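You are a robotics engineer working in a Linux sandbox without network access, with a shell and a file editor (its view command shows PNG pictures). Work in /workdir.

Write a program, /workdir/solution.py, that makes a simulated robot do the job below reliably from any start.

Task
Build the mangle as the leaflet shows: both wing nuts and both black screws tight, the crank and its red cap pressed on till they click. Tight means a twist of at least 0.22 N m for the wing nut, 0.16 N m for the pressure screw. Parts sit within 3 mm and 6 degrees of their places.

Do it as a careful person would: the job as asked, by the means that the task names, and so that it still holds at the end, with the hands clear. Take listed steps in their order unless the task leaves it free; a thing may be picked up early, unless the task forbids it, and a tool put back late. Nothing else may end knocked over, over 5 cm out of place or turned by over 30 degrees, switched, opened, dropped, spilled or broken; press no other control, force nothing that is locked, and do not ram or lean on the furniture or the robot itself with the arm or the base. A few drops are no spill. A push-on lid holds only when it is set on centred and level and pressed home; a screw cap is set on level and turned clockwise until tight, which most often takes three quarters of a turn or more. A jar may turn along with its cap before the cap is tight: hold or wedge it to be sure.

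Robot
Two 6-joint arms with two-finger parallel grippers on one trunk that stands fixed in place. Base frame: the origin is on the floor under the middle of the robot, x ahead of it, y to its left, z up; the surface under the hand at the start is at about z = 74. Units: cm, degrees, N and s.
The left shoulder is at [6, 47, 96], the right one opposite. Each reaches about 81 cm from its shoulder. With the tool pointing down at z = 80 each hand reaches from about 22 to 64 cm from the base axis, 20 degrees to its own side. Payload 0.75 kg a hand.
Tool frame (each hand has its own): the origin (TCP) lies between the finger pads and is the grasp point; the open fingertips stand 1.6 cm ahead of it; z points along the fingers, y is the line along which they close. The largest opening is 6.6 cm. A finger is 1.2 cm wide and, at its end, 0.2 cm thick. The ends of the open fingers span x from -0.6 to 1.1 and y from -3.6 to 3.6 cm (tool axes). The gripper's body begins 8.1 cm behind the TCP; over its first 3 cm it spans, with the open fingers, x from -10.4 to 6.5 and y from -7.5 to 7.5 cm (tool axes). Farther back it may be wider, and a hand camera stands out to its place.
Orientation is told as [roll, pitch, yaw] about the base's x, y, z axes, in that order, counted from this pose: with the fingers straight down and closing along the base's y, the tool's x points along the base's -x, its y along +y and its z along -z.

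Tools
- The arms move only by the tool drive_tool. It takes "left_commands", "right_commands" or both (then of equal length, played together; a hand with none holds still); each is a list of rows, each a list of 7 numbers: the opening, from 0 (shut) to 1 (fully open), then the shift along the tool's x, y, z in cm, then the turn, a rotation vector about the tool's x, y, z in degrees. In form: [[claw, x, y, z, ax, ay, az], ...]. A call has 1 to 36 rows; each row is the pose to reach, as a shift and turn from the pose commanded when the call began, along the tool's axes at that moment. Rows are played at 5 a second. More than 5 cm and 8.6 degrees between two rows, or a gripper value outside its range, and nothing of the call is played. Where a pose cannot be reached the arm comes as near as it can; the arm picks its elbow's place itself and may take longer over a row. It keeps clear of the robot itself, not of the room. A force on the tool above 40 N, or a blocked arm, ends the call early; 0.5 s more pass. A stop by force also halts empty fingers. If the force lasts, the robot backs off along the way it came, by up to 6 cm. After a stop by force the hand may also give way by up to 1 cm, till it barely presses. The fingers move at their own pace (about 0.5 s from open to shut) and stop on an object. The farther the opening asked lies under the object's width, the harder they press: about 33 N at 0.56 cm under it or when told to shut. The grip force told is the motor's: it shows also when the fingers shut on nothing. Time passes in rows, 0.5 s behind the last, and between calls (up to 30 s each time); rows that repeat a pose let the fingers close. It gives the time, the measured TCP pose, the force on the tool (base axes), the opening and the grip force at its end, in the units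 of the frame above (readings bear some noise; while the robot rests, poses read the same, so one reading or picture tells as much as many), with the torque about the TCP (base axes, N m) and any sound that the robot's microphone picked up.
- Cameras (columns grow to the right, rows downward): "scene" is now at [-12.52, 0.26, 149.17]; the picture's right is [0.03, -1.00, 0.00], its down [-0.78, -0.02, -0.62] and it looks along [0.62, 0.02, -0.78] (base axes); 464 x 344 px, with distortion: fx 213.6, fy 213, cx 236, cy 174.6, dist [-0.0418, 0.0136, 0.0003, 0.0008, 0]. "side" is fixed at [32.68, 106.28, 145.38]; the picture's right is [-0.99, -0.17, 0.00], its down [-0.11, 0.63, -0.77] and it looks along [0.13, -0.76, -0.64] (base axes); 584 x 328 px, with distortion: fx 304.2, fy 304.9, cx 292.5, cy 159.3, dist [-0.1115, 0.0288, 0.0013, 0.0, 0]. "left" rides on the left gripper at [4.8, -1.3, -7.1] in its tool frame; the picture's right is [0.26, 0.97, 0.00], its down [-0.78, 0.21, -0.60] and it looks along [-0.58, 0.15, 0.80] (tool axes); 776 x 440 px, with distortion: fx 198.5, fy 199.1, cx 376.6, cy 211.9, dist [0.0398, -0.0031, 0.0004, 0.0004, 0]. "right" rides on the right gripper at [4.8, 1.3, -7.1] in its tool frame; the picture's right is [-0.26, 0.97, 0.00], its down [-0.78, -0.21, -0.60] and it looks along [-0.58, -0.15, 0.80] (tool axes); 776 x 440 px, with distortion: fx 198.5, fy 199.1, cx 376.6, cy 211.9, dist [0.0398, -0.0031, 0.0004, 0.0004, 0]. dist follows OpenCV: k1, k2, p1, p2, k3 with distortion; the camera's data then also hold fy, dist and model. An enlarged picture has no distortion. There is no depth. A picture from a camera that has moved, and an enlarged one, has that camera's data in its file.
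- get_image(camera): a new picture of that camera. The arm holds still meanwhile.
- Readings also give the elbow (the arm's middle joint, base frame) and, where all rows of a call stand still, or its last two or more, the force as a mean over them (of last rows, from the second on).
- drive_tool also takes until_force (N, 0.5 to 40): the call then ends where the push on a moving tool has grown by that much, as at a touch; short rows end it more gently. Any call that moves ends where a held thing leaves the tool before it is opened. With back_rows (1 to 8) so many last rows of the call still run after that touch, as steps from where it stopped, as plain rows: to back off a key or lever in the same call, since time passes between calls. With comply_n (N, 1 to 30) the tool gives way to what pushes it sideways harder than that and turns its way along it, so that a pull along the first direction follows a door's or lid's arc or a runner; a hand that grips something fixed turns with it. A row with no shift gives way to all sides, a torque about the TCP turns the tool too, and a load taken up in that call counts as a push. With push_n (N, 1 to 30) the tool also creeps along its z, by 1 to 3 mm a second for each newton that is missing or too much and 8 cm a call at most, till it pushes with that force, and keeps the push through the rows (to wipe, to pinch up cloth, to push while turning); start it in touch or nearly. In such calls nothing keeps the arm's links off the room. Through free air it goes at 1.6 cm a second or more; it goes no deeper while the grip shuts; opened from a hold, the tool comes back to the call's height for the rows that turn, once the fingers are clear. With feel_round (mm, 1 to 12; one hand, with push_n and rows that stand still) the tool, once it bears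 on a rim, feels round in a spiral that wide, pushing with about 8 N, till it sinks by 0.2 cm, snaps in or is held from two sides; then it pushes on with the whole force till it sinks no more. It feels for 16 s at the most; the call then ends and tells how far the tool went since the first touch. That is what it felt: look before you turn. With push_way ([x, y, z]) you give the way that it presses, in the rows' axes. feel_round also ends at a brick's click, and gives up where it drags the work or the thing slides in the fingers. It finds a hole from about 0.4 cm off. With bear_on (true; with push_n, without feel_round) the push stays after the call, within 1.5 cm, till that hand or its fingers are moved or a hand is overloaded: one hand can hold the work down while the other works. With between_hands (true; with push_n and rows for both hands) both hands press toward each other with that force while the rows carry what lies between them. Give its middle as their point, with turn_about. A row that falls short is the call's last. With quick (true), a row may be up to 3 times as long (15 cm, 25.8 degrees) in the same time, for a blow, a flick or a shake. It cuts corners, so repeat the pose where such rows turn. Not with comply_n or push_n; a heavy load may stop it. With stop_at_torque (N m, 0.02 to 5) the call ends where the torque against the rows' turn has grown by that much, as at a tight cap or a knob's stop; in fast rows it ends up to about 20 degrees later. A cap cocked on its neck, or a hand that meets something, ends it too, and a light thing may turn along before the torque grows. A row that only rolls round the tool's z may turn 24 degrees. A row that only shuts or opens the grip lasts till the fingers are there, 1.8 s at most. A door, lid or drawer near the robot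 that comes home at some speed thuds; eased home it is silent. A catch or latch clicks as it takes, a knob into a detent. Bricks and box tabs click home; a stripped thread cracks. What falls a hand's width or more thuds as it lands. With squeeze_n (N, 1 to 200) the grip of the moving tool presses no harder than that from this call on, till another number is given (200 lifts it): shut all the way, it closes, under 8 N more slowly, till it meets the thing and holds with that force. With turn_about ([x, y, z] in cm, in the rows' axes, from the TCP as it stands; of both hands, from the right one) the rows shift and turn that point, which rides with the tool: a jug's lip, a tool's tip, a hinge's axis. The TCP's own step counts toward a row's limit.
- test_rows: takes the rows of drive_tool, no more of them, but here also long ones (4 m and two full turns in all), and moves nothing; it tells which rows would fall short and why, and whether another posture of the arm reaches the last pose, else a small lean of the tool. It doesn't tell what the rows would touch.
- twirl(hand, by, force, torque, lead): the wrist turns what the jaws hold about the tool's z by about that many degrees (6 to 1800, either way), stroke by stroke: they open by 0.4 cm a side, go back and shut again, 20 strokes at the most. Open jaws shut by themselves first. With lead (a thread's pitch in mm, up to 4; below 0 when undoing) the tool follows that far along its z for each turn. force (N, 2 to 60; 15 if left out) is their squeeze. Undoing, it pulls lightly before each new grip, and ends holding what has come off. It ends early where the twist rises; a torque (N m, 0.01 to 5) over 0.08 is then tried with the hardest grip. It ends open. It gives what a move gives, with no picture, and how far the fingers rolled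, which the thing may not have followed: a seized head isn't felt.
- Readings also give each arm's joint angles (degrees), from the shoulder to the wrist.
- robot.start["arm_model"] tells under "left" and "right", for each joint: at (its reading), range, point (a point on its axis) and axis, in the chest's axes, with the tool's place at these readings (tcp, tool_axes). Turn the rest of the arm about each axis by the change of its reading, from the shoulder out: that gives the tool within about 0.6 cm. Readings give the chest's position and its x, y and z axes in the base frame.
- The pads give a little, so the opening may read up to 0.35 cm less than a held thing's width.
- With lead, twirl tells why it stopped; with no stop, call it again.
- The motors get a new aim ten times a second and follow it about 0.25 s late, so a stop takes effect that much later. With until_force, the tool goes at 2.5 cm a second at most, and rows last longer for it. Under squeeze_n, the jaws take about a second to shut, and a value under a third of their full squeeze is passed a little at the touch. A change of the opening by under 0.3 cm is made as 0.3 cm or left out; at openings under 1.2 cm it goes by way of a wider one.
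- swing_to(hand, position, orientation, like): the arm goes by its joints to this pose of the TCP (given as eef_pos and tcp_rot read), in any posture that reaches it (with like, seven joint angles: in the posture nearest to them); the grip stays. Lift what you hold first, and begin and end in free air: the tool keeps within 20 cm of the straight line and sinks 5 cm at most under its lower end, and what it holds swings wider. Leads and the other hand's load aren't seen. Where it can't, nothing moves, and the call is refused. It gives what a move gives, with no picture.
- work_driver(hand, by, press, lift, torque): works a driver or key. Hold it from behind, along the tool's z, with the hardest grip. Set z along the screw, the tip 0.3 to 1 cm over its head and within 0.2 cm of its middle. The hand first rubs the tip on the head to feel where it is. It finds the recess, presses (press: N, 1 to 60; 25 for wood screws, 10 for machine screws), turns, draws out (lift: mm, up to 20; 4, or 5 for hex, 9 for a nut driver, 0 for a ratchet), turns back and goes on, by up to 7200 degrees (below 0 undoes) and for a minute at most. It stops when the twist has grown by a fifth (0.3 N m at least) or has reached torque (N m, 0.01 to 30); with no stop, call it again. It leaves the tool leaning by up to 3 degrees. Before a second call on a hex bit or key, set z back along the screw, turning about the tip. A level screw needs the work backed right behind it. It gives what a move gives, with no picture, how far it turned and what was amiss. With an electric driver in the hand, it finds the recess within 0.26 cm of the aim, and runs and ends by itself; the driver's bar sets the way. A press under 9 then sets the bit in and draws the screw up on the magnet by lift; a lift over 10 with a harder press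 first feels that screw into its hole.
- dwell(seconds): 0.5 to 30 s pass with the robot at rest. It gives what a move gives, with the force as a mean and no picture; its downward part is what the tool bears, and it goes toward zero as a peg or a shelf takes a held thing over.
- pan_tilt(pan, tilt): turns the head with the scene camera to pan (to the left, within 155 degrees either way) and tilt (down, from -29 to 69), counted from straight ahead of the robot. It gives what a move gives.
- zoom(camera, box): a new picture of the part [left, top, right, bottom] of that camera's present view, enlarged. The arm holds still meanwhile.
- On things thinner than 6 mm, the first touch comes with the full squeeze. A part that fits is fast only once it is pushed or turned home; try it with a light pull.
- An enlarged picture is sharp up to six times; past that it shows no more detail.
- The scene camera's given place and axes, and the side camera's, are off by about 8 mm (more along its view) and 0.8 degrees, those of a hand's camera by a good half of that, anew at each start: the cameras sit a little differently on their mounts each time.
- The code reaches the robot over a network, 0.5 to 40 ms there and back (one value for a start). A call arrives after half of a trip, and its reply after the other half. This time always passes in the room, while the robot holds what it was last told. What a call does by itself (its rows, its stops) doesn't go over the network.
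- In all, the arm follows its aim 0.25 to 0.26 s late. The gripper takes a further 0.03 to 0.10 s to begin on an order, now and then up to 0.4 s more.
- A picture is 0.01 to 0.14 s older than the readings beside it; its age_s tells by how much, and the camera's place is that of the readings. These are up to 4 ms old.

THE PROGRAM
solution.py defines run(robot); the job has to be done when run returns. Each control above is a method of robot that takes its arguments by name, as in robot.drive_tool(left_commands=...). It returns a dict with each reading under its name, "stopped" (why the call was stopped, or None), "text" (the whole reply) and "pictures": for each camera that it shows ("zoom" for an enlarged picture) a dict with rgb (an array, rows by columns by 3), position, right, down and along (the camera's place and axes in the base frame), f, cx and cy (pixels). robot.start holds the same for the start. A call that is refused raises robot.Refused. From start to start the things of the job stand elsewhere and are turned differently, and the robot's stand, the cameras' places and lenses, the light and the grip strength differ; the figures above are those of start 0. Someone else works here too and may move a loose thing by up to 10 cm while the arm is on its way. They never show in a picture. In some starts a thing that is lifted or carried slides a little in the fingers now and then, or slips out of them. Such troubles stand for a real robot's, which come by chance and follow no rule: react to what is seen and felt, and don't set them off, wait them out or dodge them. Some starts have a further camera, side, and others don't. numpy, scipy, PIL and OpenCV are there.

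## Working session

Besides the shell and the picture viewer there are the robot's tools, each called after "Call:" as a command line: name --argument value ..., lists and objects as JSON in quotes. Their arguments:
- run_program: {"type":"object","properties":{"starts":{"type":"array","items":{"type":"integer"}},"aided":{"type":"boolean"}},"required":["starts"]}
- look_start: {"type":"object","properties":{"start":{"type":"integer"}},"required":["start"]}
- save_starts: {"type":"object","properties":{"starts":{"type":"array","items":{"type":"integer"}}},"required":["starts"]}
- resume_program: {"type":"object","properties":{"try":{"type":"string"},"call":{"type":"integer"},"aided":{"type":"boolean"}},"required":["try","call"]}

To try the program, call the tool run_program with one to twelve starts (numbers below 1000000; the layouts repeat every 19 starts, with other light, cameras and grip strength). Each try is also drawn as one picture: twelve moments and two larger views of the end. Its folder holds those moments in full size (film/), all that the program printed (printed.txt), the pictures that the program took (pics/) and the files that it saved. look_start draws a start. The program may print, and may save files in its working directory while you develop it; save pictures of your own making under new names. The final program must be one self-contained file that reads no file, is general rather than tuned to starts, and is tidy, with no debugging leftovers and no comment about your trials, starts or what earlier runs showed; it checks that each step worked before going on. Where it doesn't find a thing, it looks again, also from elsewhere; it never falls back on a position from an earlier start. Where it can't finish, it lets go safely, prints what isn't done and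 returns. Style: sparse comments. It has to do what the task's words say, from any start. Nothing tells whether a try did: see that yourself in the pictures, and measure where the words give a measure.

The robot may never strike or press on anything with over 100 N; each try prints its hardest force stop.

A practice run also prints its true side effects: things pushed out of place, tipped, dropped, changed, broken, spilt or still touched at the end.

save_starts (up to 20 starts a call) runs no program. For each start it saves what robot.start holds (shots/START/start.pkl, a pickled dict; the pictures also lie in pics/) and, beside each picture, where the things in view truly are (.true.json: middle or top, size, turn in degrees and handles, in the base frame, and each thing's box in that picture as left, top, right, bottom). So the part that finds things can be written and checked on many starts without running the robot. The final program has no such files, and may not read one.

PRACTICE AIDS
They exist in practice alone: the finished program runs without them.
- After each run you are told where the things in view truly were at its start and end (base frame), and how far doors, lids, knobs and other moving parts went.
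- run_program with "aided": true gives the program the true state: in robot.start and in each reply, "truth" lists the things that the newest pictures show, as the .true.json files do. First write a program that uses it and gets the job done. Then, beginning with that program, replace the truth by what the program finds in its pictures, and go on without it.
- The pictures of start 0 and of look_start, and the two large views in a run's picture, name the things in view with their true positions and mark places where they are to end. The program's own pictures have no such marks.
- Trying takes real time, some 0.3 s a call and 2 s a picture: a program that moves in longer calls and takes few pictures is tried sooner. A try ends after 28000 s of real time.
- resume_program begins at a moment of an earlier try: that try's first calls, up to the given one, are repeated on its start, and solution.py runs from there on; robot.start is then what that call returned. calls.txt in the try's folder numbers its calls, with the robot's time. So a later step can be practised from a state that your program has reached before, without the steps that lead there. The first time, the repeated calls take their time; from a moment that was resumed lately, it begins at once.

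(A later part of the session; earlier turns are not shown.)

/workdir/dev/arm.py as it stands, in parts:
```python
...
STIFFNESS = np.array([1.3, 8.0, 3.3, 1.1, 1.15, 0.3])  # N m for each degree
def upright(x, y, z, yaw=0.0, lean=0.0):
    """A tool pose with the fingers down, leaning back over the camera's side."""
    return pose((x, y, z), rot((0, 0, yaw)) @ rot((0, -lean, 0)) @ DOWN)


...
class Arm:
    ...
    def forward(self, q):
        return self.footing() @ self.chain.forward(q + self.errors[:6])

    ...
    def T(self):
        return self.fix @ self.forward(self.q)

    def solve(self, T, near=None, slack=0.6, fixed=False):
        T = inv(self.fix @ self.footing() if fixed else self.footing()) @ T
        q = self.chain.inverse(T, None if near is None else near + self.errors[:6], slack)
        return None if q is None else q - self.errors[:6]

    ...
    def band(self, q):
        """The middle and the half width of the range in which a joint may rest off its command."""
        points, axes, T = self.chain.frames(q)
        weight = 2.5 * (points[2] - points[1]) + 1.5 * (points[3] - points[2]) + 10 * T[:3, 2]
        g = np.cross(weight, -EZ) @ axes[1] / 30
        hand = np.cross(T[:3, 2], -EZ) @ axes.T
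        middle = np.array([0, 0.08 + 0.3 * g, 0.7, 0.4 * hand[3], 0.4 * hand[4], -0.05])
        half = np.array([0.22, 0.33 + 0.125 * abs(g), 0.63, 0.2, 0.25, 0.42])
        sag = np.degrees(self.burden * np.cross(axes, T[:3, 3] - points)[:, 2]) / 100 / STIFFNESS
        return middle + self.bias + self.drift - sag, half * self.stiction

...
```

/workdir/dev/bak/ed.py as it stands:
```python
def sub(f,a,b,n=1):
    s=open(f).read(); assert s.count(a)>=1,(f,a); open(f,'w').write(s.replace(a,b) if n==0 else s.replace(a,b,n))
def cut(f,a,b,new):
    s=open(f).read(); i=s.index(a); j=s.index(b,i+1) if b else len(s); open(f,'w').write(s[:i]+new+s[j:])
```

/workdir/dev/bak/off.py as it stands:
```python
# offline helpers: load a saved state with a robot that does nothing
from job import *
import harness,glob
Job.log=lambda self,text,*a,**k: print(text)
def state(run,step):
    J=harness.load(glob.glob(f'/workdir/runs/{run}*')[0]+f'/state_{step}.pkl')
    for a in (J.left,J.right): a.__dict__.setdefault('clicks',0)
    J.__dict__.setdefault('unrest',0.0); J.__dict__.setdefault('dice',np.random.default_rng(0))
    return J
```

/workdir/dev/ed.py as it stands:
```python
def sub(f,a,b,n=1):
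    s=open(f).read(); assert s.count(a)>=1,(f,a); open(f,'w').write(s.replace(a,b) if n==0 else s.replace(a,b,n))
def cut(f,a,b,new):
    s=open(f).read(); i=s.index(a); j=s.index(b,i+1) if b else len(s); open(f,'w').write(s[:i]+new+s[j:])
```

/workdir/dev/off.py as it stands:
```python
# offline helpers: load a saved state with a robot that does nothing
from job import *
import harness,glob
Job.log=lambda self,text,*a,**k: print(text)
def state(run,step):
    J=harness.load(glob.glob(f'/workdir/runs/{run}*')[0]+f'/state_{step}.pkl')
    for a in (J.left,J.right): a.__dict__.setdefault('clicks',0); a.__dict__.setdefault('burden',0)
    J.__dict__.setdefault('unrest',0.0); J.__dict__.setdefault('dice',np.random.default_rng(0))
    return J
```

```bash
cd /workdir/dev; python - <<'EOF'
from ed import *
sub('arm.py',"sag = np.degrees(self.burden * np.cross(axes, T[:3, 3] - points)[:, 2]) / 100 / STIFFNESS","sag = self.burden * np.cross(axes, T[:3, 3] - points)[:, 2] / 100 / STIFFNESS")
EOF
cat > t46.py <<'EOF'
from off import *
J=state('054_start5','put_pan'); a=J.left; f=J.world.frame
q=a.solve(f.T@upright(-10.5,-7,6.4,90,45)); m0=a.band(q)[0]; a.burden=13; m1=a.band(q)[0]
print(q,m1-m0,(a.chain.forward(q-m1)-a.chain.forward(q-m0))[:3,3])
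EOF
python t46.py
```

```text
[ 41.78  33.29 106.87 -82.47  25.13 117.4 ] [ 0.    0.84  1.18  0.64 -0.56 -0.  ] [ 0.82 -0.49  1.53]
```

Call:
resume_program --try "054_start5" --call 89 --aided true

```text
start 5: the program ran to its end; ended at 397 s after 210 calls; force stops 0; side effects: none; picture: runs/061_start5/film.png
truly, at the start (base frame, cm): mangle frame middle [57.1, 7.9, 83.8], turned -93.0 degrees; drip pan middle [60.8, -27.1, 75.0], turned -94.0 degrees; drive roller middle [51.7, 30.2, 76.8], turned -95.0 degrees; pressure roller middle [50.9, 37.9, 76.8], turned -95.0 degrees; top bar middle [33.2, 10.6, 75.3], turned -91.0 degrees; brass bearing middle [31.3, -7.6, 75.1], turned -102.0 degrees; sliding bearing middle [37.2, -8.2, 75.7], turned -83.0 degrees; coil spring middle [34.5, -21.0, 75.4], turned -115.0 degrees; spring button middle [30.3, -19.0, 74.7], turned -101.0 degrees; feed board middle [50.4, 47.1, 74.5], turned -2.0 degrees; brass bearing middle [43.3, -2.5, 75.1], turned -108.0 degrees; sliding bearing middle [32.5, -14.6, 75.7], turned -97.0 degrees; coil spring middle [37.9, -14.0, 75.4], turned -109.0 degrees; spring button middle [32.8, -30.1, 74.7], turned -71.0 degrees; feed board middle [52.2, 57.1, 74.5], turned 1.0 degrees; wing nut middle [37.2, -4.0, 75.0], turned 14.0 degrees
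truly, at the end (base frame, cm): mangle frame middle [36.9, 13.3, 83.8], turned -108.0 degrees; drip pan middle [36.8, 13.5, 76.6], turned -108.0 degrees; drive roller middle [51.7, 30.2, 76.8], turned -95.0 degrees; pressure roller middle [50.9, 37.9, 76.8], turned -95.0 degrees; top bar middle [45.2, 68.4, 75.3], turned -1.0 degrees; brass bearing middle [33.5, 3.4, 79.7], turned -108.0 degrees; sliding bearing middle [37.2, -8.2, 75.7], turned -83.0 degrees; coil spring middle [34.5, -21.0, 75.4], turned -115.0 degrees; spring button middle [30.3, -19.0, 74.7], turned -101.0 degrees; feed board middle [50.4, 47.1, 74.5], turned -2.0 degrees; brass bearing middle [40.2, 23.3, 79.7], turned -109.0 degrees; sliding bearing middle [32.5, -14.6, 75.7], turned -97.0 degrees; coil spring middle [37.9, -14.0, 75.4], turned -109.0 degrees; spring button middle [32.8, -30.1, 74.7], turned -71.0 degrees; feed board middle [52.2, 57.1, 74.5], turned 1.0 degrees; wing nut middle [37.2, -4.0, 75.0], turned 14.0 degrees
real 250
```

```bash
cd /workdir/dev; cat > wk <<'EOF'
#!/bin/bash
./lg $1 | sed '/saved walk_frame/q' | grep -a "walk\|tow\|lifted\|frame \|stopped\|note\|recover\|shift\|Trouble" | sed 's/^\[[0-9]* [0-9]*s\] //; s/\(\.[0-9]\)[0-9]/\1/g; s/ goal.*//; s/frame .* off the guess/off/' | awk '/^walk/{printf "\n"} {printf "%s | ",substr($0,1,70)}' ; echo
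EOF
chmod +x wk; ./wk 061
```

```text
walk [57. 8.1 -92.1] reach -15.5 | shift brass bearing by left to [32. 58.] 60 lean 24 | tow R 45 to [55.8 9.1 -99.1] | lifted 6.5 [0.0 0.0 0.0] 0.1 f [2.2 -4.6 -8.6] | lifted 13.0 [0.0 0.0 0.0] 0.1 f [1.6 -0.3 -11.3] | lifted 16.2 [0.0 0.0 0.0] 0.3 f [-2.8 6.2 -18.4] | towed [-0.6 0.6 0.4] f [10.8 -14.5 -11.7] 1.4 | towed [0.1 0. 0.4] f [10.8 -16.3 -13.2] 1.3 | off [0.1 0.3 -0.9] | 
walk [55.8 8.9 -100.0] reach -13.5 | tow L 35 to [49.2 7.7 -75.3] | lifted 6.5 [-0.0 0.0 0.0] 0.4 f [2.4 -1.4 -6.9] | lifted 13.0 [0.0 0.0 0.0] 0.4 f [-2.2 -0.3 -10.4] | lifted 16.2 [0.0 0.0 0.1] 0.6 f [-1.6 0.3 -20.2] | towed [-1.7 -1.0 -0.4 ] f [6.6 4.2 -10.9] 1.4 | towed [-0.7 -0.2 -0.4] f [8.4 5.6 -7.9] 1.4 | towed [-0.6 -0.1 -0.3] f [8.7 6.5 -3.6] 1.4 | off [-0.1 1.0 1.9] | 
walk [50.8 8.3 -73.3] reach -12.4 | tow L 35 to [46.2 10.5 -69.4] | lifted 6.5 [-0.0 0.0 0.0] 0.4 f [6.3 -6.6 -12.9] | lifted 13.0 [-0.0 -0. 0.0] 0.4 f [5.8 -3.9 -17. ] | lifted 16.2 [-0.0 0. 0.0] 0.4 f [5.8 -3.6 -20.9] | towed [-1.6 0.8 -0.5] f [19.7 -13.4 -18.8] 1.4 | off [0. 0.5 -0.0] | 
walk [48. 9.7 -70.8] reach -9.7 | tow L 35 to [46.5 10.3 -69.3] | lifted 6.5 [-0. 0.0 0.0] 0.5 f [4.1 -2.8 -12.1] | lifted 13.0 [-0.0 0.0 0.0] 0.6 f [4.6 -1.7 -20.1] | lifted 16.2 [-0.0 0.0 0.0] 0.6 f [3.1 -3.1 -20.9] | towed [-0.9 0.3 0.3] f [12.8 -11.3 -22.8] 1.3 | towed [0.0 -0.0 0.0] f [13.6 -9.5 -26. ] 1.4 | off [0.0 0.0 -0.2] | 
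walk [46.4 10.3 -69.5] reach -8.3 | tow R 35 to [42.6 12. -88.4] | lifted 6.5 [-0.0 0.0 0.0] 0.2 f [1.8 0.2 -11.3] | lifted 13.0 [-0.1 0.1 0.1] 1.1 f [-3. 7.3 -19.9] | lifted 16.2 [0.0 0.0 0.1] 1.1 f [0.3 3.7 -21.4] | towed [-0.3 0.8 0.3] f [5.2 -11.5 -11.9] 1.4 | towed [0.5 0.2 0.3] f [6.3 -14.9 -15.7] 1.3 | towed [0.6 0.2 0.3] f [5.6 -16.4 -14.9] 1.3 | off [0.2 0.6 -2.0] | 
walk [42.6 11.5 -90.5] reach -3.9 | tow R 35 to [41.9 12.0 -94.5] | lifted 6.5 [0.0 0.0 0.0] 0.1 f [2.8 -4.4 -8. ] | lifted 13.0 [0.0 0.0 0.0] 0.4 f [1. 0.3 -17.5] | lifted 16.2 [0.0 0.0 0.0] 0.4 f [1.7 -1.2 -17.5] | towed [-0.5 0.4 0.3] f [5.8 -9.1 -14.8] 1.4 | towed [0.0 0.0 0.3] f [6.6 -12.1 -15.1] 1.3 | off [0.0 0.0 -0.2] | 
walk [41.9 11.8 -94.8] reach -2.8 | tow L 45 to [40.5 11.0 -87.8] | lifted 6.5 [-0.0 0.0 0.0] 0.4 f [5.5 -3.6 -14.7] | lifted 13.0 [-0.0 0.0 0.0] 0.4 f [3.3 -2.6 -21.2] | lifted 16.2 [-0.0 0.0 0.0] 0.4 f [2.1 -0.8 -21.4] | towed [-0.0 -0.2 0.2] f [-0.8 3.2 -18.2] 1.3 | off [-0.0 -0.1 -0.0] | 
walk [40.4 11.2 -87.8] reach -2.9 | tow R 35 to [39.7 11.7 -91.8] | lifted 6.5 [0.0 0.0 0.0] 0.3 f [3.6 -4.9 -12.5] | lifted 13.0 [0.0 0.0 0.0] 0.3 f [3.2 -4.6 -14.9] | lifted 16.2 [0.0 0.0 0.0] 0.3 f [2.2 -4.8 -18.6] | towed [-0.4 0.3 0.4] f [5.9 -11.6 -15.3] 1.3 | towed [0.0 0.0 0.4] f [8.1 -14.6 -16.6] 1.3 | off [0. 0.0 -0.3] | 
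walk [39.7 11.6 -92.2 ] reach -1.9 | tow R 25 to [37.4 13.7 -106.2 ] | lifted 6.5 [0.0 0.0 0.0] 0.3 f [-0.4 0.6 -14.6] | lifted 13.0 [0.0 0.0 0.0] 0.3 f [1.5 -2.3 -18.5] | lifted 16.2 [0.0 0.0 0.0] 0.3 f [1.3 -2.7 -19.2] | towed [-0.0 0.7 0.2] f [3.7 -8.5 -15.7] 1.4 | towed [0.5 0.0 0.2] f [1.5 -9.4 -19.2] 1.3 | towed [0.6 -0.0 0.2] f [0.1 -6.9 -19.5] 1.3 | off [0.3 0.3 -2.3] | 
walk [36.9 13.4 -108.5] reach 2.4 | tow L 35 to [36.6 13.3 -107.1] | lifted 6.5 [0.0 0.0 0.0] 0.3 f [0.6 -1.3 -7.6] | lifted 13.0 [0.0 0.0 0.0] 0.2 f [1. -1.9 -6.2] | lifted 16.2 [-0.0 0.0 0.0] 0.5 f [5.1 -7.3 -12.8] | towed [-0.2 -0.1 0.2] f [5.1 -1.2 -9.6] 1.3 | off [0.0 0.0 0.2 ] | 
walk [36.8 13.3 -107.6] reach 2.4 | === saved walk_frame at call 243 | 
```

```bash
cd /workdir/dev; ls -la *.py; wc -l geo.py vis.py shapes.py world.py arm.py hands.py walk.py job.py harness.py; ls ../runs | tail -20; df -h /workdir | tail -1
```

```text
-rw-r--r-- 1 agent agent  2671 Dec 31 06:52 an.py
-rw-r--r-- 1 agent agent 17202 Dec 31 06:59 arm.py
-rw-r--r-- 1 agent agent  1173 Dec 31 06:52 drive.py
-rw-r--r-- 1 agent agent   260 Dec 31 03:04 ed.py
-rw-r--r-- 1 agent agent  5121 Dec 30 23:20 ex.py
-rw-r--r-- 1 agent agent  5589 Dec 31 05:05 geo.py
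-rw-r--r-- 1 agent agent 29917 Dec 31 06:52 hands.py
-rw-r--r-- 1 agent agent  5495 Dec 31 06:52 harness.py
-rw-r--r-- 1 agent agent 30741 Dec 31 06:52 job.py
-rw-r--r-- 1 agent agent 16140 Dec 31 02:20 job_old.py
-rw-r--r-- 1 agent agent  2674 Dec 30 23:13 manual.py
-rw-r--r-- 1 agent agent   670 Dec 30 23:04 mosaic.py
-rw-r--r-- 1 agent agent   461 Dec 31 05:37 off.py
-rw-r--r-- 1 agent agent  4854 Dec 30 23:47 pfit.py
-rw-r--r-- 1 agent agent   809 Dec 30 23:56 plot.py
-rw-r--r-- 1 agent agent 10767 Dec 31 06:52 shapes.py
-rw-r--r-- 1 agent agent   955 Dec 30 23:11 sheet.py
-rw-r--r-- 1 agent agent   356 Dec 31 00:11 show.py
-rw-r--r-- 1 agent agent  1129 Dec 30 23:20 t1.py
-rw-r--r-- 1 agent agent  2458 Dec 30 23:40 t10.py
-rw-r--r-- 1 agent agent  2091 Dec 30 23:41 t11.py
-rw-r--r-- 1 agent agent  4433 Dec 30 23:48 t12.py
-rw-r--r-- 1 agent agent  1857 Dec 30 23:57 t13.py
-rw-r--r-- 1 agent agent  1188 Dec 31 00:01 t14.py
-rw-r--r-- 1 agent agent  3403 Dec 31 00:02 t15.py
-rw-r--r-- 1 agent agent  1223 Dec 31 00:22 t16.py
-rw-r--r-- 1 agent agent  2491 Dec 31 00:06 t17.py
-rw-r--r-- 1 agent agent   898 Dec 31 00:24 t18.py
-rw-r--r-- 1 agent agent   890 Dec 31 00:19 t19.py
-rw-r--r-- 1 agent agent  1516 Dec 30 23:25 t2.py
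-rw-r--r-- 1 agent agent   666 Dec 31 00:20 t20.py
-rw-r--r-- 1 agent agent  1231 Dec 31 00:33 t21.py
-rw-r--r-- 1 agent agent  3829 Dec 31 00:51 t22.py
-rw-r--r-- 1 agent agent   508 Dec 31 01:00 t23.py
-rw-r--r-- 1 agent agent   427 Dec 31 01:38 t24.py
-rw-r--r-- 1 agent agent  1431 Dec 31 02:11 t25.py
-rw-r--r-- 1 agent agent   693 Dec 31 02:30 t26.py
-rw-r--r-- 1 agent agent   680 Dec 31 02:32 t27.py
-rw-r--r-- 1 agent agent  3367 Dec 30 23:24 t3.py
-rw-r--r-- 1 agent agent   725 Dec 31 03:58 t30.py
-rw-r--r-- 1 agent agent   668 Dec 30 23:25 t4.py
-rw-r--r-- 1 agent agent  1123 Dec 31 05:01 t40.py
-rw-r--r-- 1 agent agent   754 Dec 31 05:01 t41.py
-rw-r--r-- 1 agent agent   399 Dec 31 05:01 t42.py
-rw-r--r-- 1 agent agent   603 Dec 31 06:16 t43.py
-rw-r--r-- 1 agent agent  1244 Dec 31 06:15 t44.py
-rw-r--r-- 1 agent agent   683 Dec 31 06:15 t45.py
-rw-r--r-- 1 agent agent   234 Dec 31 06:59 t46.py
-rw-r--r-- 1 agent agent   671 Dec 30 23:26 t5.py
-rw-r--r-- 1 agent agent  1499 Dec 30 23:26 t6.py
-rw-r--r-- 1 agent agent  2384 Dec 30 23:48 t7.py
-rw-r--r-- 1 agent agent   643 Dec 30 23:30 t8.py
-rw-r--r-- 1 agent agent   643 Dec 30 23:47 t9.py
-rw-r--r-- 1 agent agent   850 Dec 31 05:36 tows.py
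-rw-r--r-- 1 agent agent  1064 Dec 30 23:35 truth.py
-rw-r--r-- 1 agent agent 21761 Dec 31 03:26 vis.py
-rw-r--r-- 1 agent agent 13457 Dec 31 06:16 walk.py
-rw-r--r-- 1 agent agent 17805 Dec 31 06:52 world.py
   163 geo.py
   433 vis.py
   193 shapes.py
   338 world.py
   342 arm.py
   536 hands.py
   237 walk.py
   594 job.py
   106 harness.py
  2942 total
047_start0
048_start1
048_start2
049_start3
049_start4
050_start0
051_start3
052_start3
053_start3
054_start4
054_start5
054_start6
054_start7
055_start4
056_start4
057_start3
058_start3
059_start3
060_start5
061_start5
/dev/vda        252G  4.1G   78G   6% /
```

```bash
cd /workdir/dev; cat job.py
```

```text
from walk import *

# ---------------------------------------------------------------- putting a thing in

SIDES = (-1, 1)
PRESS_Z, RED_Z, SPRING_Z, BUTTON_Z, BAR_TOP, COLLAR_X = 10.4, 10.04, 12.24, 14.38, POST_TOP + BAR, 12.23
SCREW_LOOSE, SCREW_TIGHT, PITCH = 16.5, 16.0, 0.125

# stroke, opening between strokes, the twist that is tight, the turns till then, height of the fingertips
WINDINGS = {'wing nut': (180, 4.2, 0.22, 6.1, 0.5), 'screw': (240, 4.4, 0.16, 4.0, KNOB_Z + 0.1)}


@dataclass
class Seat:
    """Where a thing goes in the frame. Along the way out: where it can first catch, where it is clear of all, and
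    how far it may fall. Across that way: the play to search in, and the points of the thing that have to be true.
    Where the thing would hide its seat, that is looked at from aside (toward the camera, back, up, and rolled)."""
    T: np.ndarray
    entry: float
    hover: float
    drop: float = 0.0
    play: tuple = (0.65, 0.65)
    points: tuple = ((0, 0, 0),)
    level: bool = False
    aside: tuple = None
    bite: float = 0.9


PAN_SEAT = Seat(shift(0, 0, FLOOR), 0.6, 3.0)


class Fitter(Walker):
    def loose(self, name):
        """The nearest thing of a kind that is not yet built in."""
        things = [t for t in self.world.all(name) if not t.within(self.world.frame)]
        if not things:
            raise Trouble(f'no {name} to be found')
        return min(things, key=lambda t: np.linalg.norm(t.T[:3, 3] - self.left.chain.base))

    def axes(self, seat):
        """The two directions across a seat's way out, and that way itself, in the base frame."""
        return self.world.frame.T[:3, [1, 2, 0] if seat.level else [0, 1, 2]].T

    def hovering(self, goal, seat):
        (ahead, y, z, roll), R = seat.aside or (0, 0, 0, 0), self.world.frame.T[:3, :3]
        place = goal[:3, 3] + seat.hover * self.axes(seat)[2] + R @ (0, y, z)
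        return pose(place, rot(roll * R[:, 0]) @ goal[:3, :3]) @ shift(ahead, 0, 0)

    def seatings(self, thing, seat):
        """The grasps with which a thing can be put in: value, grasp, the thing's turn on its seat, the height to let go at."""
        arm, frame, out = self.fitter(thing), self.world.frame, self.axes(seat)[2]
        cloud = self.world.cloud([thing])
        found, known = [], {}
        for G in grasps(thing.name):
            period, opening = thing.kind.period, min(span(thing.name, G) + 0.6, OPEN)
            spins = np.arange(0, 360, period) if period else np.array([0, 180]) - yaw_of(G[:, 1:])
            for spin in spins:
                goal = frame.T @ seat.T @ turn(0, 0, spin) @ G
                key = (np.round(goal, 2) + 0.0).tobytes()
                if key not in known:
                    known[key] = None
                    qs = [arm.solve(T, slack=0.5) for T in (goal, self.hovering(goal, seat))]
                    if all(q is not None and abs(q[4]) > 12 for q in qs):
                        rooms = ((h, arm.room(raised(goal, h, out), cloud, opening)) for h in np.arange(0, seat.drop + 0.01, 0.2))
                        known[key] = next(((-0.6 * h + 0.3 * min(r[0], 1.5) - (qs[0][5] / 140) ** 2, h) for h, r in rooms
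                                           if r[0] > 0.4 and r[1] > 0.08), None)
                if known[key]:
                    found.append((known[key][0], G, spin, known[key][1]))
        return found

    def fetch(self, thing, seat, rehearse=False):
        """Takes a thing in a way that suits its seat; gives the seat for this grasp, or None if the grasp failed."""
        arm, seatings = self.fitter(thing), self.seatings(thing, seat)
        if not seatings:
            raise Trouble(f'no way to put in the {thing.name}')
        best = max(s[0] for s in seatings)
        seatings = [s for s in seatings if s[0] > best - 2.0]
        takes = self.bring(thing, list({id(s[1]): s[1] for s in seatings}.values()))
        _, G, opening, spin, height = max(((value + s[0], G, opening, *s[2:]) for value, G, opening in takes
                                           for s in seatings if s[1] is G), key=lambda option: option[0])
        seat = replace(seat, T=seat.T @ turn(0, 0, spin), drop=height)
        self.log(f'fetch {thing.name} lean {angle(G[:3, 2], -EZ):.0f} height {height:.1f}')  #DBG
        if rehearse:
            self.use(arm)
            arm.travel(self.hovering(self.world.frame.T @ seat.T @ G, seat), 4.0)
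            self.locate(arm)
        return seat if self.take(arm, thing, G, opening) else None

    def aim(self, thing, T):
        """The tool's pose that has a held thing at a place in the frame."""
        return self.world.frame.T @ T @ inv(thing.seat)

    def sight_in(self, arm, thing):
        """Finds the frame and the held thing in the hand's pictures."""
        sight = self.recall(arm) if thing.name == 'pan' else self.locate(arm)
        self.holds(arm, thing, sight if thing.kind.size > 5 else None)

    def height(self, arm, goal, out=EZ):
        return (arm.T - goal)[:3, 3] @ out

    def work_in(self, arm, goal, seat):
        """Feeds a thing in by short steps, and rubs it round wherever it is held up. True once it is past its entry."""
        a, b, out = self.axes(seat)
        sizes, aim = [1.0, 1.3], seat.entry - 0.3
        for _ in range(12):
            arm.line(raised(goal, aim, out), 0.25, False)
            height = self.height(arm, goal, out)
            self.log(f'  feed {aim - seat.entry:.2f} {self.axes(seat) @ (arm.T - raised(goal, seat.entry, out))[:3, 3]} {gap(arm.T, goal)[1]:.1f} f {self.axes(seat) @ arm.force}')  #DBG
            if height >= seat.entry - seat.bite and height > aim + (0.17 if arm.force @ out > 4 else 0.33):
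                if not sizes:
                    return False
                size = sizes.pop(0)
                arm.rub(raised(goal, aim, out), size * seat.play[0] * a, size * seat.play[1] * b)
                height = self.height(arm, goal, out)
                self.log(f'  rubbed {self.axes(seat) @ (arm.T - raised(goal, seat.entry, out))[:3, 3]} {gap(arm.T, goal)[1]:.1f} f {self.axes(seat) @ arm.force}')  #DBG
            if height < seat.entry - seat.bite:
                return True
            aim = min(height, seat.entry + 0.1) - 0.4
        return False

    def find_shaft(self, arm):
        """Where the end of the drive roller's shaft is across the frame."""
        frame, roller, end = self.world.frame, self.world.all('drive roller')[0], (15.0, 0, 0)
        sight = arm.look(apply(roller.T, end), 2.0)
        fit = self.world.track(sight, roller, spread(0.1, 0.15, 0.15, 0.02, 0.02, 0.02), 0.25)
        found = apply(inv(frame.T) @ sight.camera @ fit.T, end)
        self.log(f'shaft {fit.score:.2f} n {fit.count} {found}', sight, [roller], fit)  #DBG
        return found[1:] if fit.score > 0.3 else (0, DRIVE_Z)

    def suits(self, arm, thing, seat):
        """Whether a thing can be put in as it now sits in the hand."""
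        if (gap(inv(thing.seat), thing.grasp) < np.array([0.5, 7])).all():
            return True
        goal, out = self.aim(thing, seat.T), self.axes(seat)[2]
        room = arm.room(raised(goal, seat.drop, out), self.world.cloud([thing]), min(arm.opening + 0.6, OPEN))
        return room[0] > 0.3 and room[1] > 0.03 and all(arm.solve(raised(goal, h, out), slack=0.4) is not None for h in (0, seat.hover))

    def thread(self, arm, thing, seat):
        """Brings a held thing to its seat, lines it up and works it in past its entry; gives the tool's goal or None."""
        out = self.axes(seat)[2]
        arm.travel(self.hovering(self.aim(thing, seat.T), seat))
        self.sight_in(arm, thing)
        if seat.level:
            seat.T[1:3, 3] = self.find_shaft(arm)
        for attempt, hop in enumerate((0, 0.2, -0.2, 0.4, -0.4)):
            if not self.suits(arm, thing, seat):
                return None
            if seat.aside and not attempt:
                arm.line(raised(self.aim(thing, seat.T), seat.entry + 2.2, out))
            arm.line(raised(self.aim(thing, seat.T), seat.entry + 0.7, out), 1.0)
            (self.holds if seat.aside else self.sight_in)(arm, thing)
            goal = self.aim(thing, seat.T)
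            goal = raised(goal, hop, np.cross(goal[:3, 1], out))
            arm.settle(raised(goal, seat.entry + 0.3, out), 0.07, apply(thing.seat, seat.points), 4, out)
            self.log(f'  settle {arm.misses}')  #DBG
            self.truth(arm, thing)  #DBG
            if self.work_in(arm, goal, seat):
                self.truth(arm, thing)  #DBG
                return goal
        arm.line(raised(goal, seat.entry + 1.5, out))
        return None

    def lower(self, arm, goal, end, out=EZ):
        """Moves the tool in to a distance from a goal, in stages, as long as nothing holds it up."""
        start = self.height(arm, goal, out)
        for height in np.linspace(start, end, math.ceil(max(start - end, 0) / 1.5) + 1)[1:]:
            arm.line(raised(goal, height, out), 0.4, False)
            self.log(f'  lower {height:.2f} {self.world.frame.T[:3, :3].T @ (arm.T - raised(goal, height, out))[:3, 3]} f {arm.force}')  #DBG
            if self.height(arm, goal, out) > height + 0.6:
                break

    def release(self, arm, thing, T, lift=None):
        """Lets go of a thing that belongs at T in the frame, and draws the hand up or back."""
        arm.relax()
        arm.grip(min(span(thing.name, inv(thing.seat)) + 0.7, OPEN))
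        thing.attach(self.world.frame, T)
        arm.line(backed(arm.T, 4) if lift is None else self.above(arm, arm.T, lift))

    def seated(self, arm, thing, seat, turns=(0,), within=0.65):
        """Checks in pictures that a thing sits at its seat; where it does not, finds how it lies."""
        T, out = thing.seat, EX if seat.level else EZ
        period = thing.kind.period if len(turns) > 1 else 0
        perches = [pose(h * out) @ T for h in np.linspace(0, seat.entry, 2 + int(seat.entry / 1.5))]
        for guesses in ([T @ turn(0, 0, a) for a in turns[1:]], [P @ turn(0, 0, a) for P in perches for a in turns]):
            score = self.inspect(arm, thing, guesses)
            found = thing.seat @ turn(0, 0, yaw_of(inv(thing.seat) @ T) if period or not thing.kind.period else 0)
            off = np.abs(apply(found, thing.shape.vertices) - apply(T, thing.shape.vertices)).max()
            self.truth(arm, thing)  #DBG
            self.stack(arm)  #DBG
            self.log(f'seated {thing.name} {score:.2f} off {off:.2f}')  #DBG
            if score > (0.3 if len(guesses) >= len(turns) else 0.38) and off < within:
                thing.seat = pose(T[:3, 3], thing.seat[:3, :3]) if period else T
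                return True
            if len(guesses) < len(turns):
                thing.seat = T
        if score > 0.3 or self.recover(thing):
            return False
        print(f'The {thing.name} is hard to see at its seat, and lies nowhere else.')
        thing.attach(self.world.frame, T)
        return True

    def fit(self, name, seat, finish, adjust=None):
        """Takes a thing of a kind, works it into its seat and finishes there; begins anew where a step fails."""
        thing, plan = self.loose(name), None
        arm = self.fitter(thing)

        def action():
            nonlocal plan
            if plan is None or not thing.carried_by(arm):
                plan = self.fetch(thing, seat, seat.aside and name != 'cap')
                if plan is None:
                    return False
                plan = adjust(thing, plan) if adjust else plan
            goal = None
            try:
                goal = self.thread(arm, thing, plan)
            except Barred:
                pass
            except Lost as lost:
                if lost.args or gap(arm.trail @ thing.seat, self.world.frame.T @ plan.T)[0] > plan.entry + 1.5:
                    raise
                self.release(arm, thing, plan.T)
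                return self.seated(arm, thing, plan) and finish == self.let_down
            if goal is None:
                self.put_back(arm, thing)
                return False
            return finish(arm, thing, plan, goal)
        self.persist(thing, action, 'put in')

    def let_down(self, arm, thing, seat, goal):
        self.lower(arm, goal, seat.drop or -0.1)
        if self.height(arm, goal) > seat.drop + 0.8:
            arm.line(raised(goal, seat.hover))
            return False
        self.release(arm, thing, seat.T, max(seat.hover - seat.drop - 2, 3))
        if seat.aside:
            arm.line(self.hovering(goal, replace(seat, hover=seat.hover + 2)))
        return self.seated(arm, thing, seat)

    def press(self, arm, goal, out, most):
        """Pushes toward a goal, harder and harder, till it clicks."""
        with suppress(Bump):
            for force in range(6, most + 1, 3):
                if arm.clicks or self.height(arm, goal, out) < -0.7:
                    break
                arm.push(raised(goal, self.height(arm, goal, out) - 0.1, out), -out, force)
                self.log(f'  push {force} {self.world.frame.T[:3, :3].T @ (arm.T - goal)[:3, 3]} {gap(arm.T, goal)[1]:.1f} f {self.world.frame.T[:3, :3].T @ arm.force}')  #DBG
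        arm.push(arm.T, -out, 0)

    def press_home(self, arm, thing, seat, goal):
        """Presses a thing on the shaft; where the pads would slip first, the fingertips press on its face."""
        out, arm.clicks = self.axes(seat)[2], 0
        face, narrow = (HUB, 1.7) if thing.name == 'crank' else (thing.kind.high[2], 0.0)
        tips = raised(goal, face - apply(inv(thing.seat), FINGERS[0].vertices)[:, 2].min(), out)
        self.lower(arm, goal, 0.3, out)
        self.press(arm, goal, out, 18)
        self.release(arm, thing, seat.T)
        for _ in range(4):
            if not arm.clicks:
                arm.grip(narrow)
                arm.line(raised(tips, 1.2, out))
                arm.settle(raised(tips, 0.8, out), 0.1, tries=3, up=out)
                self.lower(arm, tips, 0.1, out)
                self.press(arm, tips, out, 39)
                arm.line(backed(arm.T, 3))
            if arm.clicks:
                return True
            if not self.seated(arm, thing, seat) and not thing.within(self.world.frame):
                return False
        raise Trouble(f'the {thing.name} does not click')

    def wind(self, thing, pads):
        """Turns a held nut or screw stroke by stroke; gives the turns made, and whether it has come tight."""
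        arm, (stroke, wide, tight, expected, _), idle, turned = self.left, WINDINGS[thing.name], [], 0.0
        start = arm.chain.sign * arm.q[5]

        def done():
            return arm.chain.sign * arm.q[5] - start

        while turned < 360 * (expected + 2):
            if arm.roll(stroke - done(), stop_at_torque=0.45 * tight)['stopped']:
                arm.grip(0, 40)
                for _ in range(12):
                    arm.send([arm.command @ turn(0, 0, 2.5)] * 2)
                    self.log(f'  step {done():.1f} {arm.moment[2] - np.median(idle or [0.08]):.2f} f {arm.force} o {arm.opening}')  #DBG
< truncated lines 286-300 >
...rm.miss(goal, [(0, 0, 0)]) > 0.2:
                arm.settle(goal, 0.15, tries=2)
            arm.grip(0, 15)
        return turned / 360, False

    def tighten(self, thing, foot):
        """Winds a nut or a screw down to a place. Unless it comes tight after the due turns, a picture has to show it there."""
        arm, frame, total = self.left, self.world.frame, 0.0
        stroke, wide, _, expected, tip = WINDINGS[thing.name]

        def pads(turns):
            return apply(frame.T, foot + (0, 0, tip + TIP + PITCH * max(expected - total - turns, 0) * (thing.name == 'screw')))

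        def action():
            nonlocal total
            if not thing.within(frame) and not thing.carried_by(arm):
                raise Trouble(f'the {thing.name} has come off')
            if not thing.carried_by(arm):
                self.use(arm)
                T = self.rolled(pose(pads(0), DOWN), -stroke / 2)
                T = turn(0, 0, -wrap(yaw_of(T[:, 1:]) - yaw_of(thing.T[:, 1:]), thing.kind.period) * (thing.name != 'screw')) @ T
                arm.travel(backed(pose(pads(0), T[:3, :3]), 5), wide + 0.2)
                self.locate(arm)
                T = pose(pads(0), T[:3, :3])
                arm.line(backed(T, 1.5))
                arm.settle(T, 0.1, tries=3)
                arm.grip(0, 15)
                arm.line(raised(arm.T, -0.2))
            thing.attach(frame, flat(*foot, yaw_of(inv(frame.T) @ thing.T)))
            before = yaw_of(inv(thing.T) @ arm.T)
            turns, tight = self.wind(thing, pads)
            total += turns
            self.log(f'turns {turns:.2f} {tight}')  #DBG
            arm.relax()
            arm.grip(wide)
            thing.seat = flat(*foot, yaw_of(inv(frame.T) @ arm.T) - before + 30 * (thing.name != 'screw'))
            arm.line(self.above(arm, arm.T, 4.0))
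            self.stack(arm)  #DBG
            return tight and (abs(total - expected) < 1 or self.seated(arm, thing, Seat(thing.seat, 0.7, 4.0), (0, -20, 20), 0.4))
        self.persist(thing, action, 'tighten')

    def rolled(self, T, angle):
        """A pose turned about the tool's axis so that the left arm's last joint is at an angle."""
        arm = self.left
        P = next(P for P in (T, T @ turn(0, 0, 90)) if arm.solve(P) is not None)
        return P @ turn(0, 0, angle - arm.chain.sign * arm.solve(P)[5])

    def stack(self, arm):  #DBG
        if 'truth' in arm.reply:  #DBG
            import harness  #DBG
            self.log('stack ' + harness.report(arm.reply['truth']))  #DBG

    def truth(self, arm, thing):  #DBG
        items = arm.reply.get('truth', [])  #DBG
        if items:  #DBG
            mid = apply(thing.T, (thing.kind.low + thing.kind.high) / 2) + (self.world.frame.T[:3, 3] * (-1, -1, 0))  #DBG
            frame = [x['centre'] for x in items if 'frame' in x['name']]  #DBG
            for x in items:  #DBG
                off = np.array(x['centre']) - np.array(frame[0]) * (1, 1, 0) - mid if frame else np.ones(3) * 9  #DBG
                if np.linalg.norm(off) < 1.5 and abs(max(x['size']) - max(thing.kind.high - thing.kind.low)) < 0.4:  #DBG
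                    self.log(f'     truth {x["name"]} off {self.world.frame.T[:3, :3].T @ off} yaw {x["yaw"]} tilt {x["tilt"]}')  #DBG


# ---------------------------------------------------------------- the leaflet's steps

class Job(Fitter):
    def prepare(self):
        frame, bar, pan = self.world.frame, self.loose('top bar'), self.loose('pan')
        ahead = state_of(frame.T) - (max(frame.T[0, 3] - 35, 0), 0, 0)
        self.park(bar, ahead)
        if not self.seatings(pan, PAN_SEAT):
            self.bring(pan, grasps('pan'))
            self.park(pan, ahead)
            self.walk_frame()

    def put_pan(self):
        """The pan goes in by one corner first, which finds the corner of the rim."""
        arm, frame, pan, plan = self.left, self.world.frame, self.loose('pan'), None

        def action():
            nonlocal plan
            if plan is None or not pan.carried_by(arm):
                plan = self.fetch(pan, PAN_SEAT, rehearse=True)
                if plan is None:
                    return False
            arm.travel(self.aim(pan, shift(0, -14, 3) @ plan.T))
            self.sight_in(arm, pan)
            k = np.sign((plan.T @ inv(pan.seat))[0, 2])
            corner = shift(k * 8.5, -5, FLOOR)

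            def at(inward, height, tilt):
                lean = corner @ turn(4.5 * tilt, 3.2 * k * tilt, 0) @ inv(corner)
                return self.aim(pan, shift(-k * inward, inward, height) @ lean @ plan.T)
            arm.trace([shift(*-y * frame.T[:3, 1]) @ at(0.45, 1.8, 1) for y in np.linspace(13, 0, 7)])
            self.sight_in(arm, pan)
            arm.settle(at(0.45, 0.9, 1), 0.15, tries=2)
            for step in ((0.45, 0.0, 1), (-0.5, 0.0, 1), (-0.5, -0.1, 0)):
                arm.trace([blend(arm.T, at(*step), s) for s in (0.25, 0.5, 0.75, 1)], False)
                self.log(f'  pan {step} {frame.T[:3, :3].T @ (arm.T - at(0, 0, step[2]))[:3, 3]} f {arm.force}')  #DBG
            self.release(arm, pan, plan.T, 4.0)
            done = self.seated(arm, pan, plan)
            arm.line(shift(*-12 * frame.T[:3, 1]) @ arm.T)
            return done
        self.persist(pan, action, 'put in')

    def put_pair(self, name, z, *args, **options):
        for k in SIDES:
            self.fit(name, Seat(shift(k * WALL_X, 0, z), *args, **options), self.let_down)

    def put_brass(self):
        self.put_pair('brass bearing', SLOT_FOOT, POST_TOP - SLOT_FOOT, 16.0, 6.0, (0.65, 0.2))

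    def put_rollers(self):
        def finish(arm, roller, seat, goal):
            """The drive roller is left at the stop against which the crank will press it."""
            self.lower(arm, goal, 0.1)
            goal = pose(-0.3 * self.axes(seat)[0]) @ goal
            arm.line(raised(goal, 0.1), 0.15, False)
            return self.let_down(arm, roller, replace(seat, T=shift(-0.3, 0, 0) @ seat.T), goal)
        self.fit('drive roller', Seat(shift(0.07, 0, DRIVE_Z), 1.3, 15.5, play=(0.65, 0.1)), finish)
        self.fit('blue roller', Seat(shift(0, 0, PRESS_Z), 2.5, 11.5, play=(0.3, 0.5)), self.let_down)

    def put_red(self):
        self.put_pair('red bearing', RED_Z, POST_TOP - RED_Z, 10.6, 2.4, (0.65, 0.2))

    def put_springs(self):
        self.put_pair('spring', SPRING_Z, 1.2, 8.4, 0.6, (0.45, 0.45), bite=0.55)

    def put_buttons(self):
        self.put_pair('button', BUTTON_Z, 0.72, 6.3, 0.4, (0.45, 0.45), bite=0.4)

    def put_bar(self):
        frame, studs = self.world.frame, [(k * WALL_X, k * STUD_Y, 0) for k in SIDES]
        self.fit('top bar', Seat(shift(0, 0, POST_TOP), STUD_TOP - POST_TOP, 6.0, points=studs, aside=(7, -6.5, 0, 0)), self.let_down)
        frame.shape, frame.merged = TOPPED_FRAME, self.world.all('top bar')

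    def put_nuts(self):
        frame = self.world.frame

        def adjust(nut, seat):
            yaw = yaw_of(inv(frame.T) @ self.rolled(self.aim(nut, seat.T), -90) @ nut.seat)
            return replace(seat, T=flat(*seat.T[:3, 3], yaw))

        def finish(arm, nut, seat, goal):
            arm.line(raised(goal, 0.45), 0.25, False)
            self.tighten(nut, seat.T[:3, 3])
            return True
        for k in SIDES:
            self.fit('wing nut', Seat(shift(k * WALL_X, k * STUD_Y, BAR_TOP), STUD_TOP - BAR_TOP, 5.0, play=(0.45, 0.45), bite=0.7), finish, adjust)

    def plan_carry(self, screw, holes):
        """The arm, the grasp and the seat for standing a screw in the first of some holes that can be reached."""
        frame, cloud = self.world.frame, self.world.cloud([screw])
        every = [(value, arm, G, opening) for arm in (self.left, self.right) for lean in LEANS + (54, 62)
                 for value, G, opening in self.options(arm, screw, shifting_grasps('screw', screw.T, lean))
                 if arm.solve(raised(screw.T @ G, 4), slack=0.8) is not None]
        for hole in holes:
            found = []
            for value, arm, G, opening in every:
                for spin in range(0, 360, 20):
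                    T = hole @ turn(0, 0, spin)
                    there = self.rate(arm, frame.T @ T @ G, cloud, opening, hover=4.0)
                    if there is not None and arm.solve(raised(frame.T @ T @ G, 4.5), slack=1) is not None:
                        found.append((value + there + (arm is self.left), arm, G, opening, T))
            if found:
                return max(found, key=lambda f: f[0])[1:]
        raise Trouble('no way to bring the screw to the bar')

    def stand_screw(self, screw, holes):
        """Leaves a screw standing in the first of some holes; it goes by way of another if no arm reaches that far."""
        arm, T = None, None

        def action():
            nonlocal arm, T
            if arm is None or not screw.carried_by(arm):
                arm, G, opening, T = self.plan_carry(screw, holes)
                self.log(f'carry by {arm.side} lean {angle(G[:3, 2], -EZ):.0f} to {T[:3, 3]}')  #DBG
                if not self.take(arm, screw, G, opening):
                    return False
            seat = Seat(T, BAR_TOP - SCREW_LOOSE, 4.2, play=(0.45, 0.45), bite=0.7)
            goal = self.thread(arm, screw, seat)
            if goal is None:
                if not self.suits(arm, screw, seat):
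                    self.put_back(arm, screw)
                return False
            self.lower(arm, goal, -0.1)
            self.release(arm, screw, T, 3.0)
            return self.seated(arm, screw, seat, (0, -20, 20)) and gap(T, holes[0])[0] < 1
        self.persist(screw, action, 'put in')

    def put_screws(self):
        holes = [shift(k * WALL_X, 0, SCREW_LOOSE) for k in SIDES]
        for n in range(2):
            screw = self.loose('screw')
            self.stand_screw(screw, holes[n:])
            self.tighten(screw, np.r_[screw.seat[:2, 3], SCREW_TIGHT])

    def put_boards(self):
        """A board is set on its pins with the tongue raised, so that the hand keeps clear of the rollers and the bar."""
        for k in (1, -1):
            T, holes = flat(0, k * BRACKET_PIN_Y, BRACKET_TOP, 90 + 90 * k), [(j * WALL_X, 0, 0) for j in SIDES]

            def finish(arm, board, seat, goal):
                self.holds(arm, board)  #DBG
                self.release(arm, board, T)
                arm.line(self.hovering(goal, replace(seat, hover=7.0)))
                return self.seated(arm, board, seat)
            self.fit('board', Seat(T @ shift(0, 0, 0.7) @ turn(16, 0, 0), 0.85, 4.0, 0.4, (0.9, 0.45), holes, aside=(0, 3.2 * k, 0.5, 14 * (k > 0)), bite=0.55), finish)

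    def put_crank(self):
        self.fit('crank', Seat(shift(COLLAR_X, 0, DRIVE_Z) @ turn(0, 90, 0), 3.1, 6.5, play=(0.5, 0.6), level=True, aside=(0, 2, 1.5, 0)), self.press_home)

    def put_cap(self):
        T = shift(COLLAR_X + HUB, 0, DRIVE_Z) @ turn(0, 90, 0) @ turn(0, 0, 90)
        self.fit('cap', Seat(T, 1.45, 5.0, play=(0.5, 0.6), level=True, aside=(0, 0, 2.5, 0), bite=0.7), self.press_home)

    def button_offset(self, k):
        """How far a button is off the middle between its posts, as seen from the side."""
        arm, frame = self.left if k < 0 else self.right, self.world.frame
        button = max(self.world.all('button'), key=lambda b: k * b.seat[0, 3])
        button.seat, at = shift(k * WALL_X, 0, BUTTON_Z - 0.1), apply(frame.T, (k * WALL_X, 0, 14))
        self.face(arm, at, 15, 60, bearing=yaw_of(frame.T) + 90 * (k + 1))
        self.locate(arm)
        sight = arm.look(at, 3.5)
        fit = self.world.track(sight, button, spread(0.1, 0.3, 0.06, 3, 1.5, 0.1), 0.45)
        offset = apply(inv(frame.T) @ sight.camera @ fit.T, (0, 0, 0.75))[1]
        self.log(f'button {k} {fit.score:.2f} n {fit.count} {offset:.2f} {rotvec(inv(frame.T) @ sight.camera @ fit.T)}', sight, [button], fit)  #DBG
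        self.stack(arm)  #DBG
        return offset

    def cage_roller(self, y):
        """Closes the fingers lightly round the blue roller, astride the bar, with their middle at a place across the frame."""
        arm, frame, cage = self.left, self.world.frame, grasp(0, y, PRESS_Z + 0.55, 0, 4)
        self.use(arm)
        arm.travel(raised(frame.T @ cage, 9.5), 5.0)
        self.locate(arm)
        goal = frame.T @ cage
        arm.line(raised(goal, 1.0))
        for _ in range(5):
            arm.line(goal)
            arm.send([arm.command])
            if (np.abs((inv(goal) @ arm.T)[:3, 3]) < (0.4, 0.04, 0.25)).all():
                break
        arm.grip(0, 2)
        self.log(f'caged {y:.2f} {_} {frame.T[:3, :3].T @ (arm.T - goal)[:3, 3]} o {arm.opening} {arm.reply["left_finger_force"]}')  #DBG
        arm.grip(5.0)
        arm.line(raised(goal, 9.5))

    def right_springs(self):
        """The blue roller tends to roll off the crest of the other, and so to lever its springs against the posts."""
        aim = 0.0
        for attempt in range(10):
            offsets = (self.button_offset(k) for k in SIDES)
            side = np.sign(next((y for y in offsets if abs(y) > (0.22 if attempt < 5 else 0.27)), 0))
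            if not side:
                return
            aim = side * (min(side * aim + 0.03, 0.2) if side * aim > 0 else 0.13)
            try:
                self.cage_roller(aim)
            except (Bump, Barred):
                self.back_off()
        raise Trouble('the springs still lean')

    def withdraw(self):
        """Sets down what a hand still holds, and takes the hands out of the way."""
        for arm in sorted((self.left, self.right), key=lambda a: a is not self.busy):
            with suppress(Exception):
                for thing in [t for t in self.world.things if t.host is arm]:
                    self.put_back(arm, thing)
            with suppress(Exception):
                if arm.reply[arm.side + '_finger_force'] > 3:
                    arm.grip(arm.opening + 1.0)
                    arm.line(backed(arm.T, 3))
            with suppress(Exception):
                self.stand_aside(arm)


STEPS = (('survey', 'finding the parts'), ('prepare', 'making room'), ('put_pan', 'drip pan'),
         ('walk_frame', 'bringing the frame within reach'), ('put_brass', 'brass bearings'), ('put_rollers', 'rollers'),
         ('put_red', 'red bearings'), ('put_springs', 'springs'), ('put_buttons', 'buttons'), ('put_bar', 'top bar'),
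         ('put_nuts', 'wing nuts'), ('put_screws', 'pressure screws'), ('put_boards', 'feed boards'),
         ('put_crank', 'crank'), ('put_cap', 'red cap'), ('right_springs', 'setting the springs upright'))


def run(robot):
    job = Job(robot)
    for n, (step, _) in enumerate(STEPS):
        try:
            getattr(job, step)()
        except Exception as trouble:
            print(f'Stopped ({trouble!r}). Not done: ' + ', '.join(what for _, what in STEPS[n:]) + '.')
            break
    else:
        print('The mangle is built.')
    job.withdraw()
```

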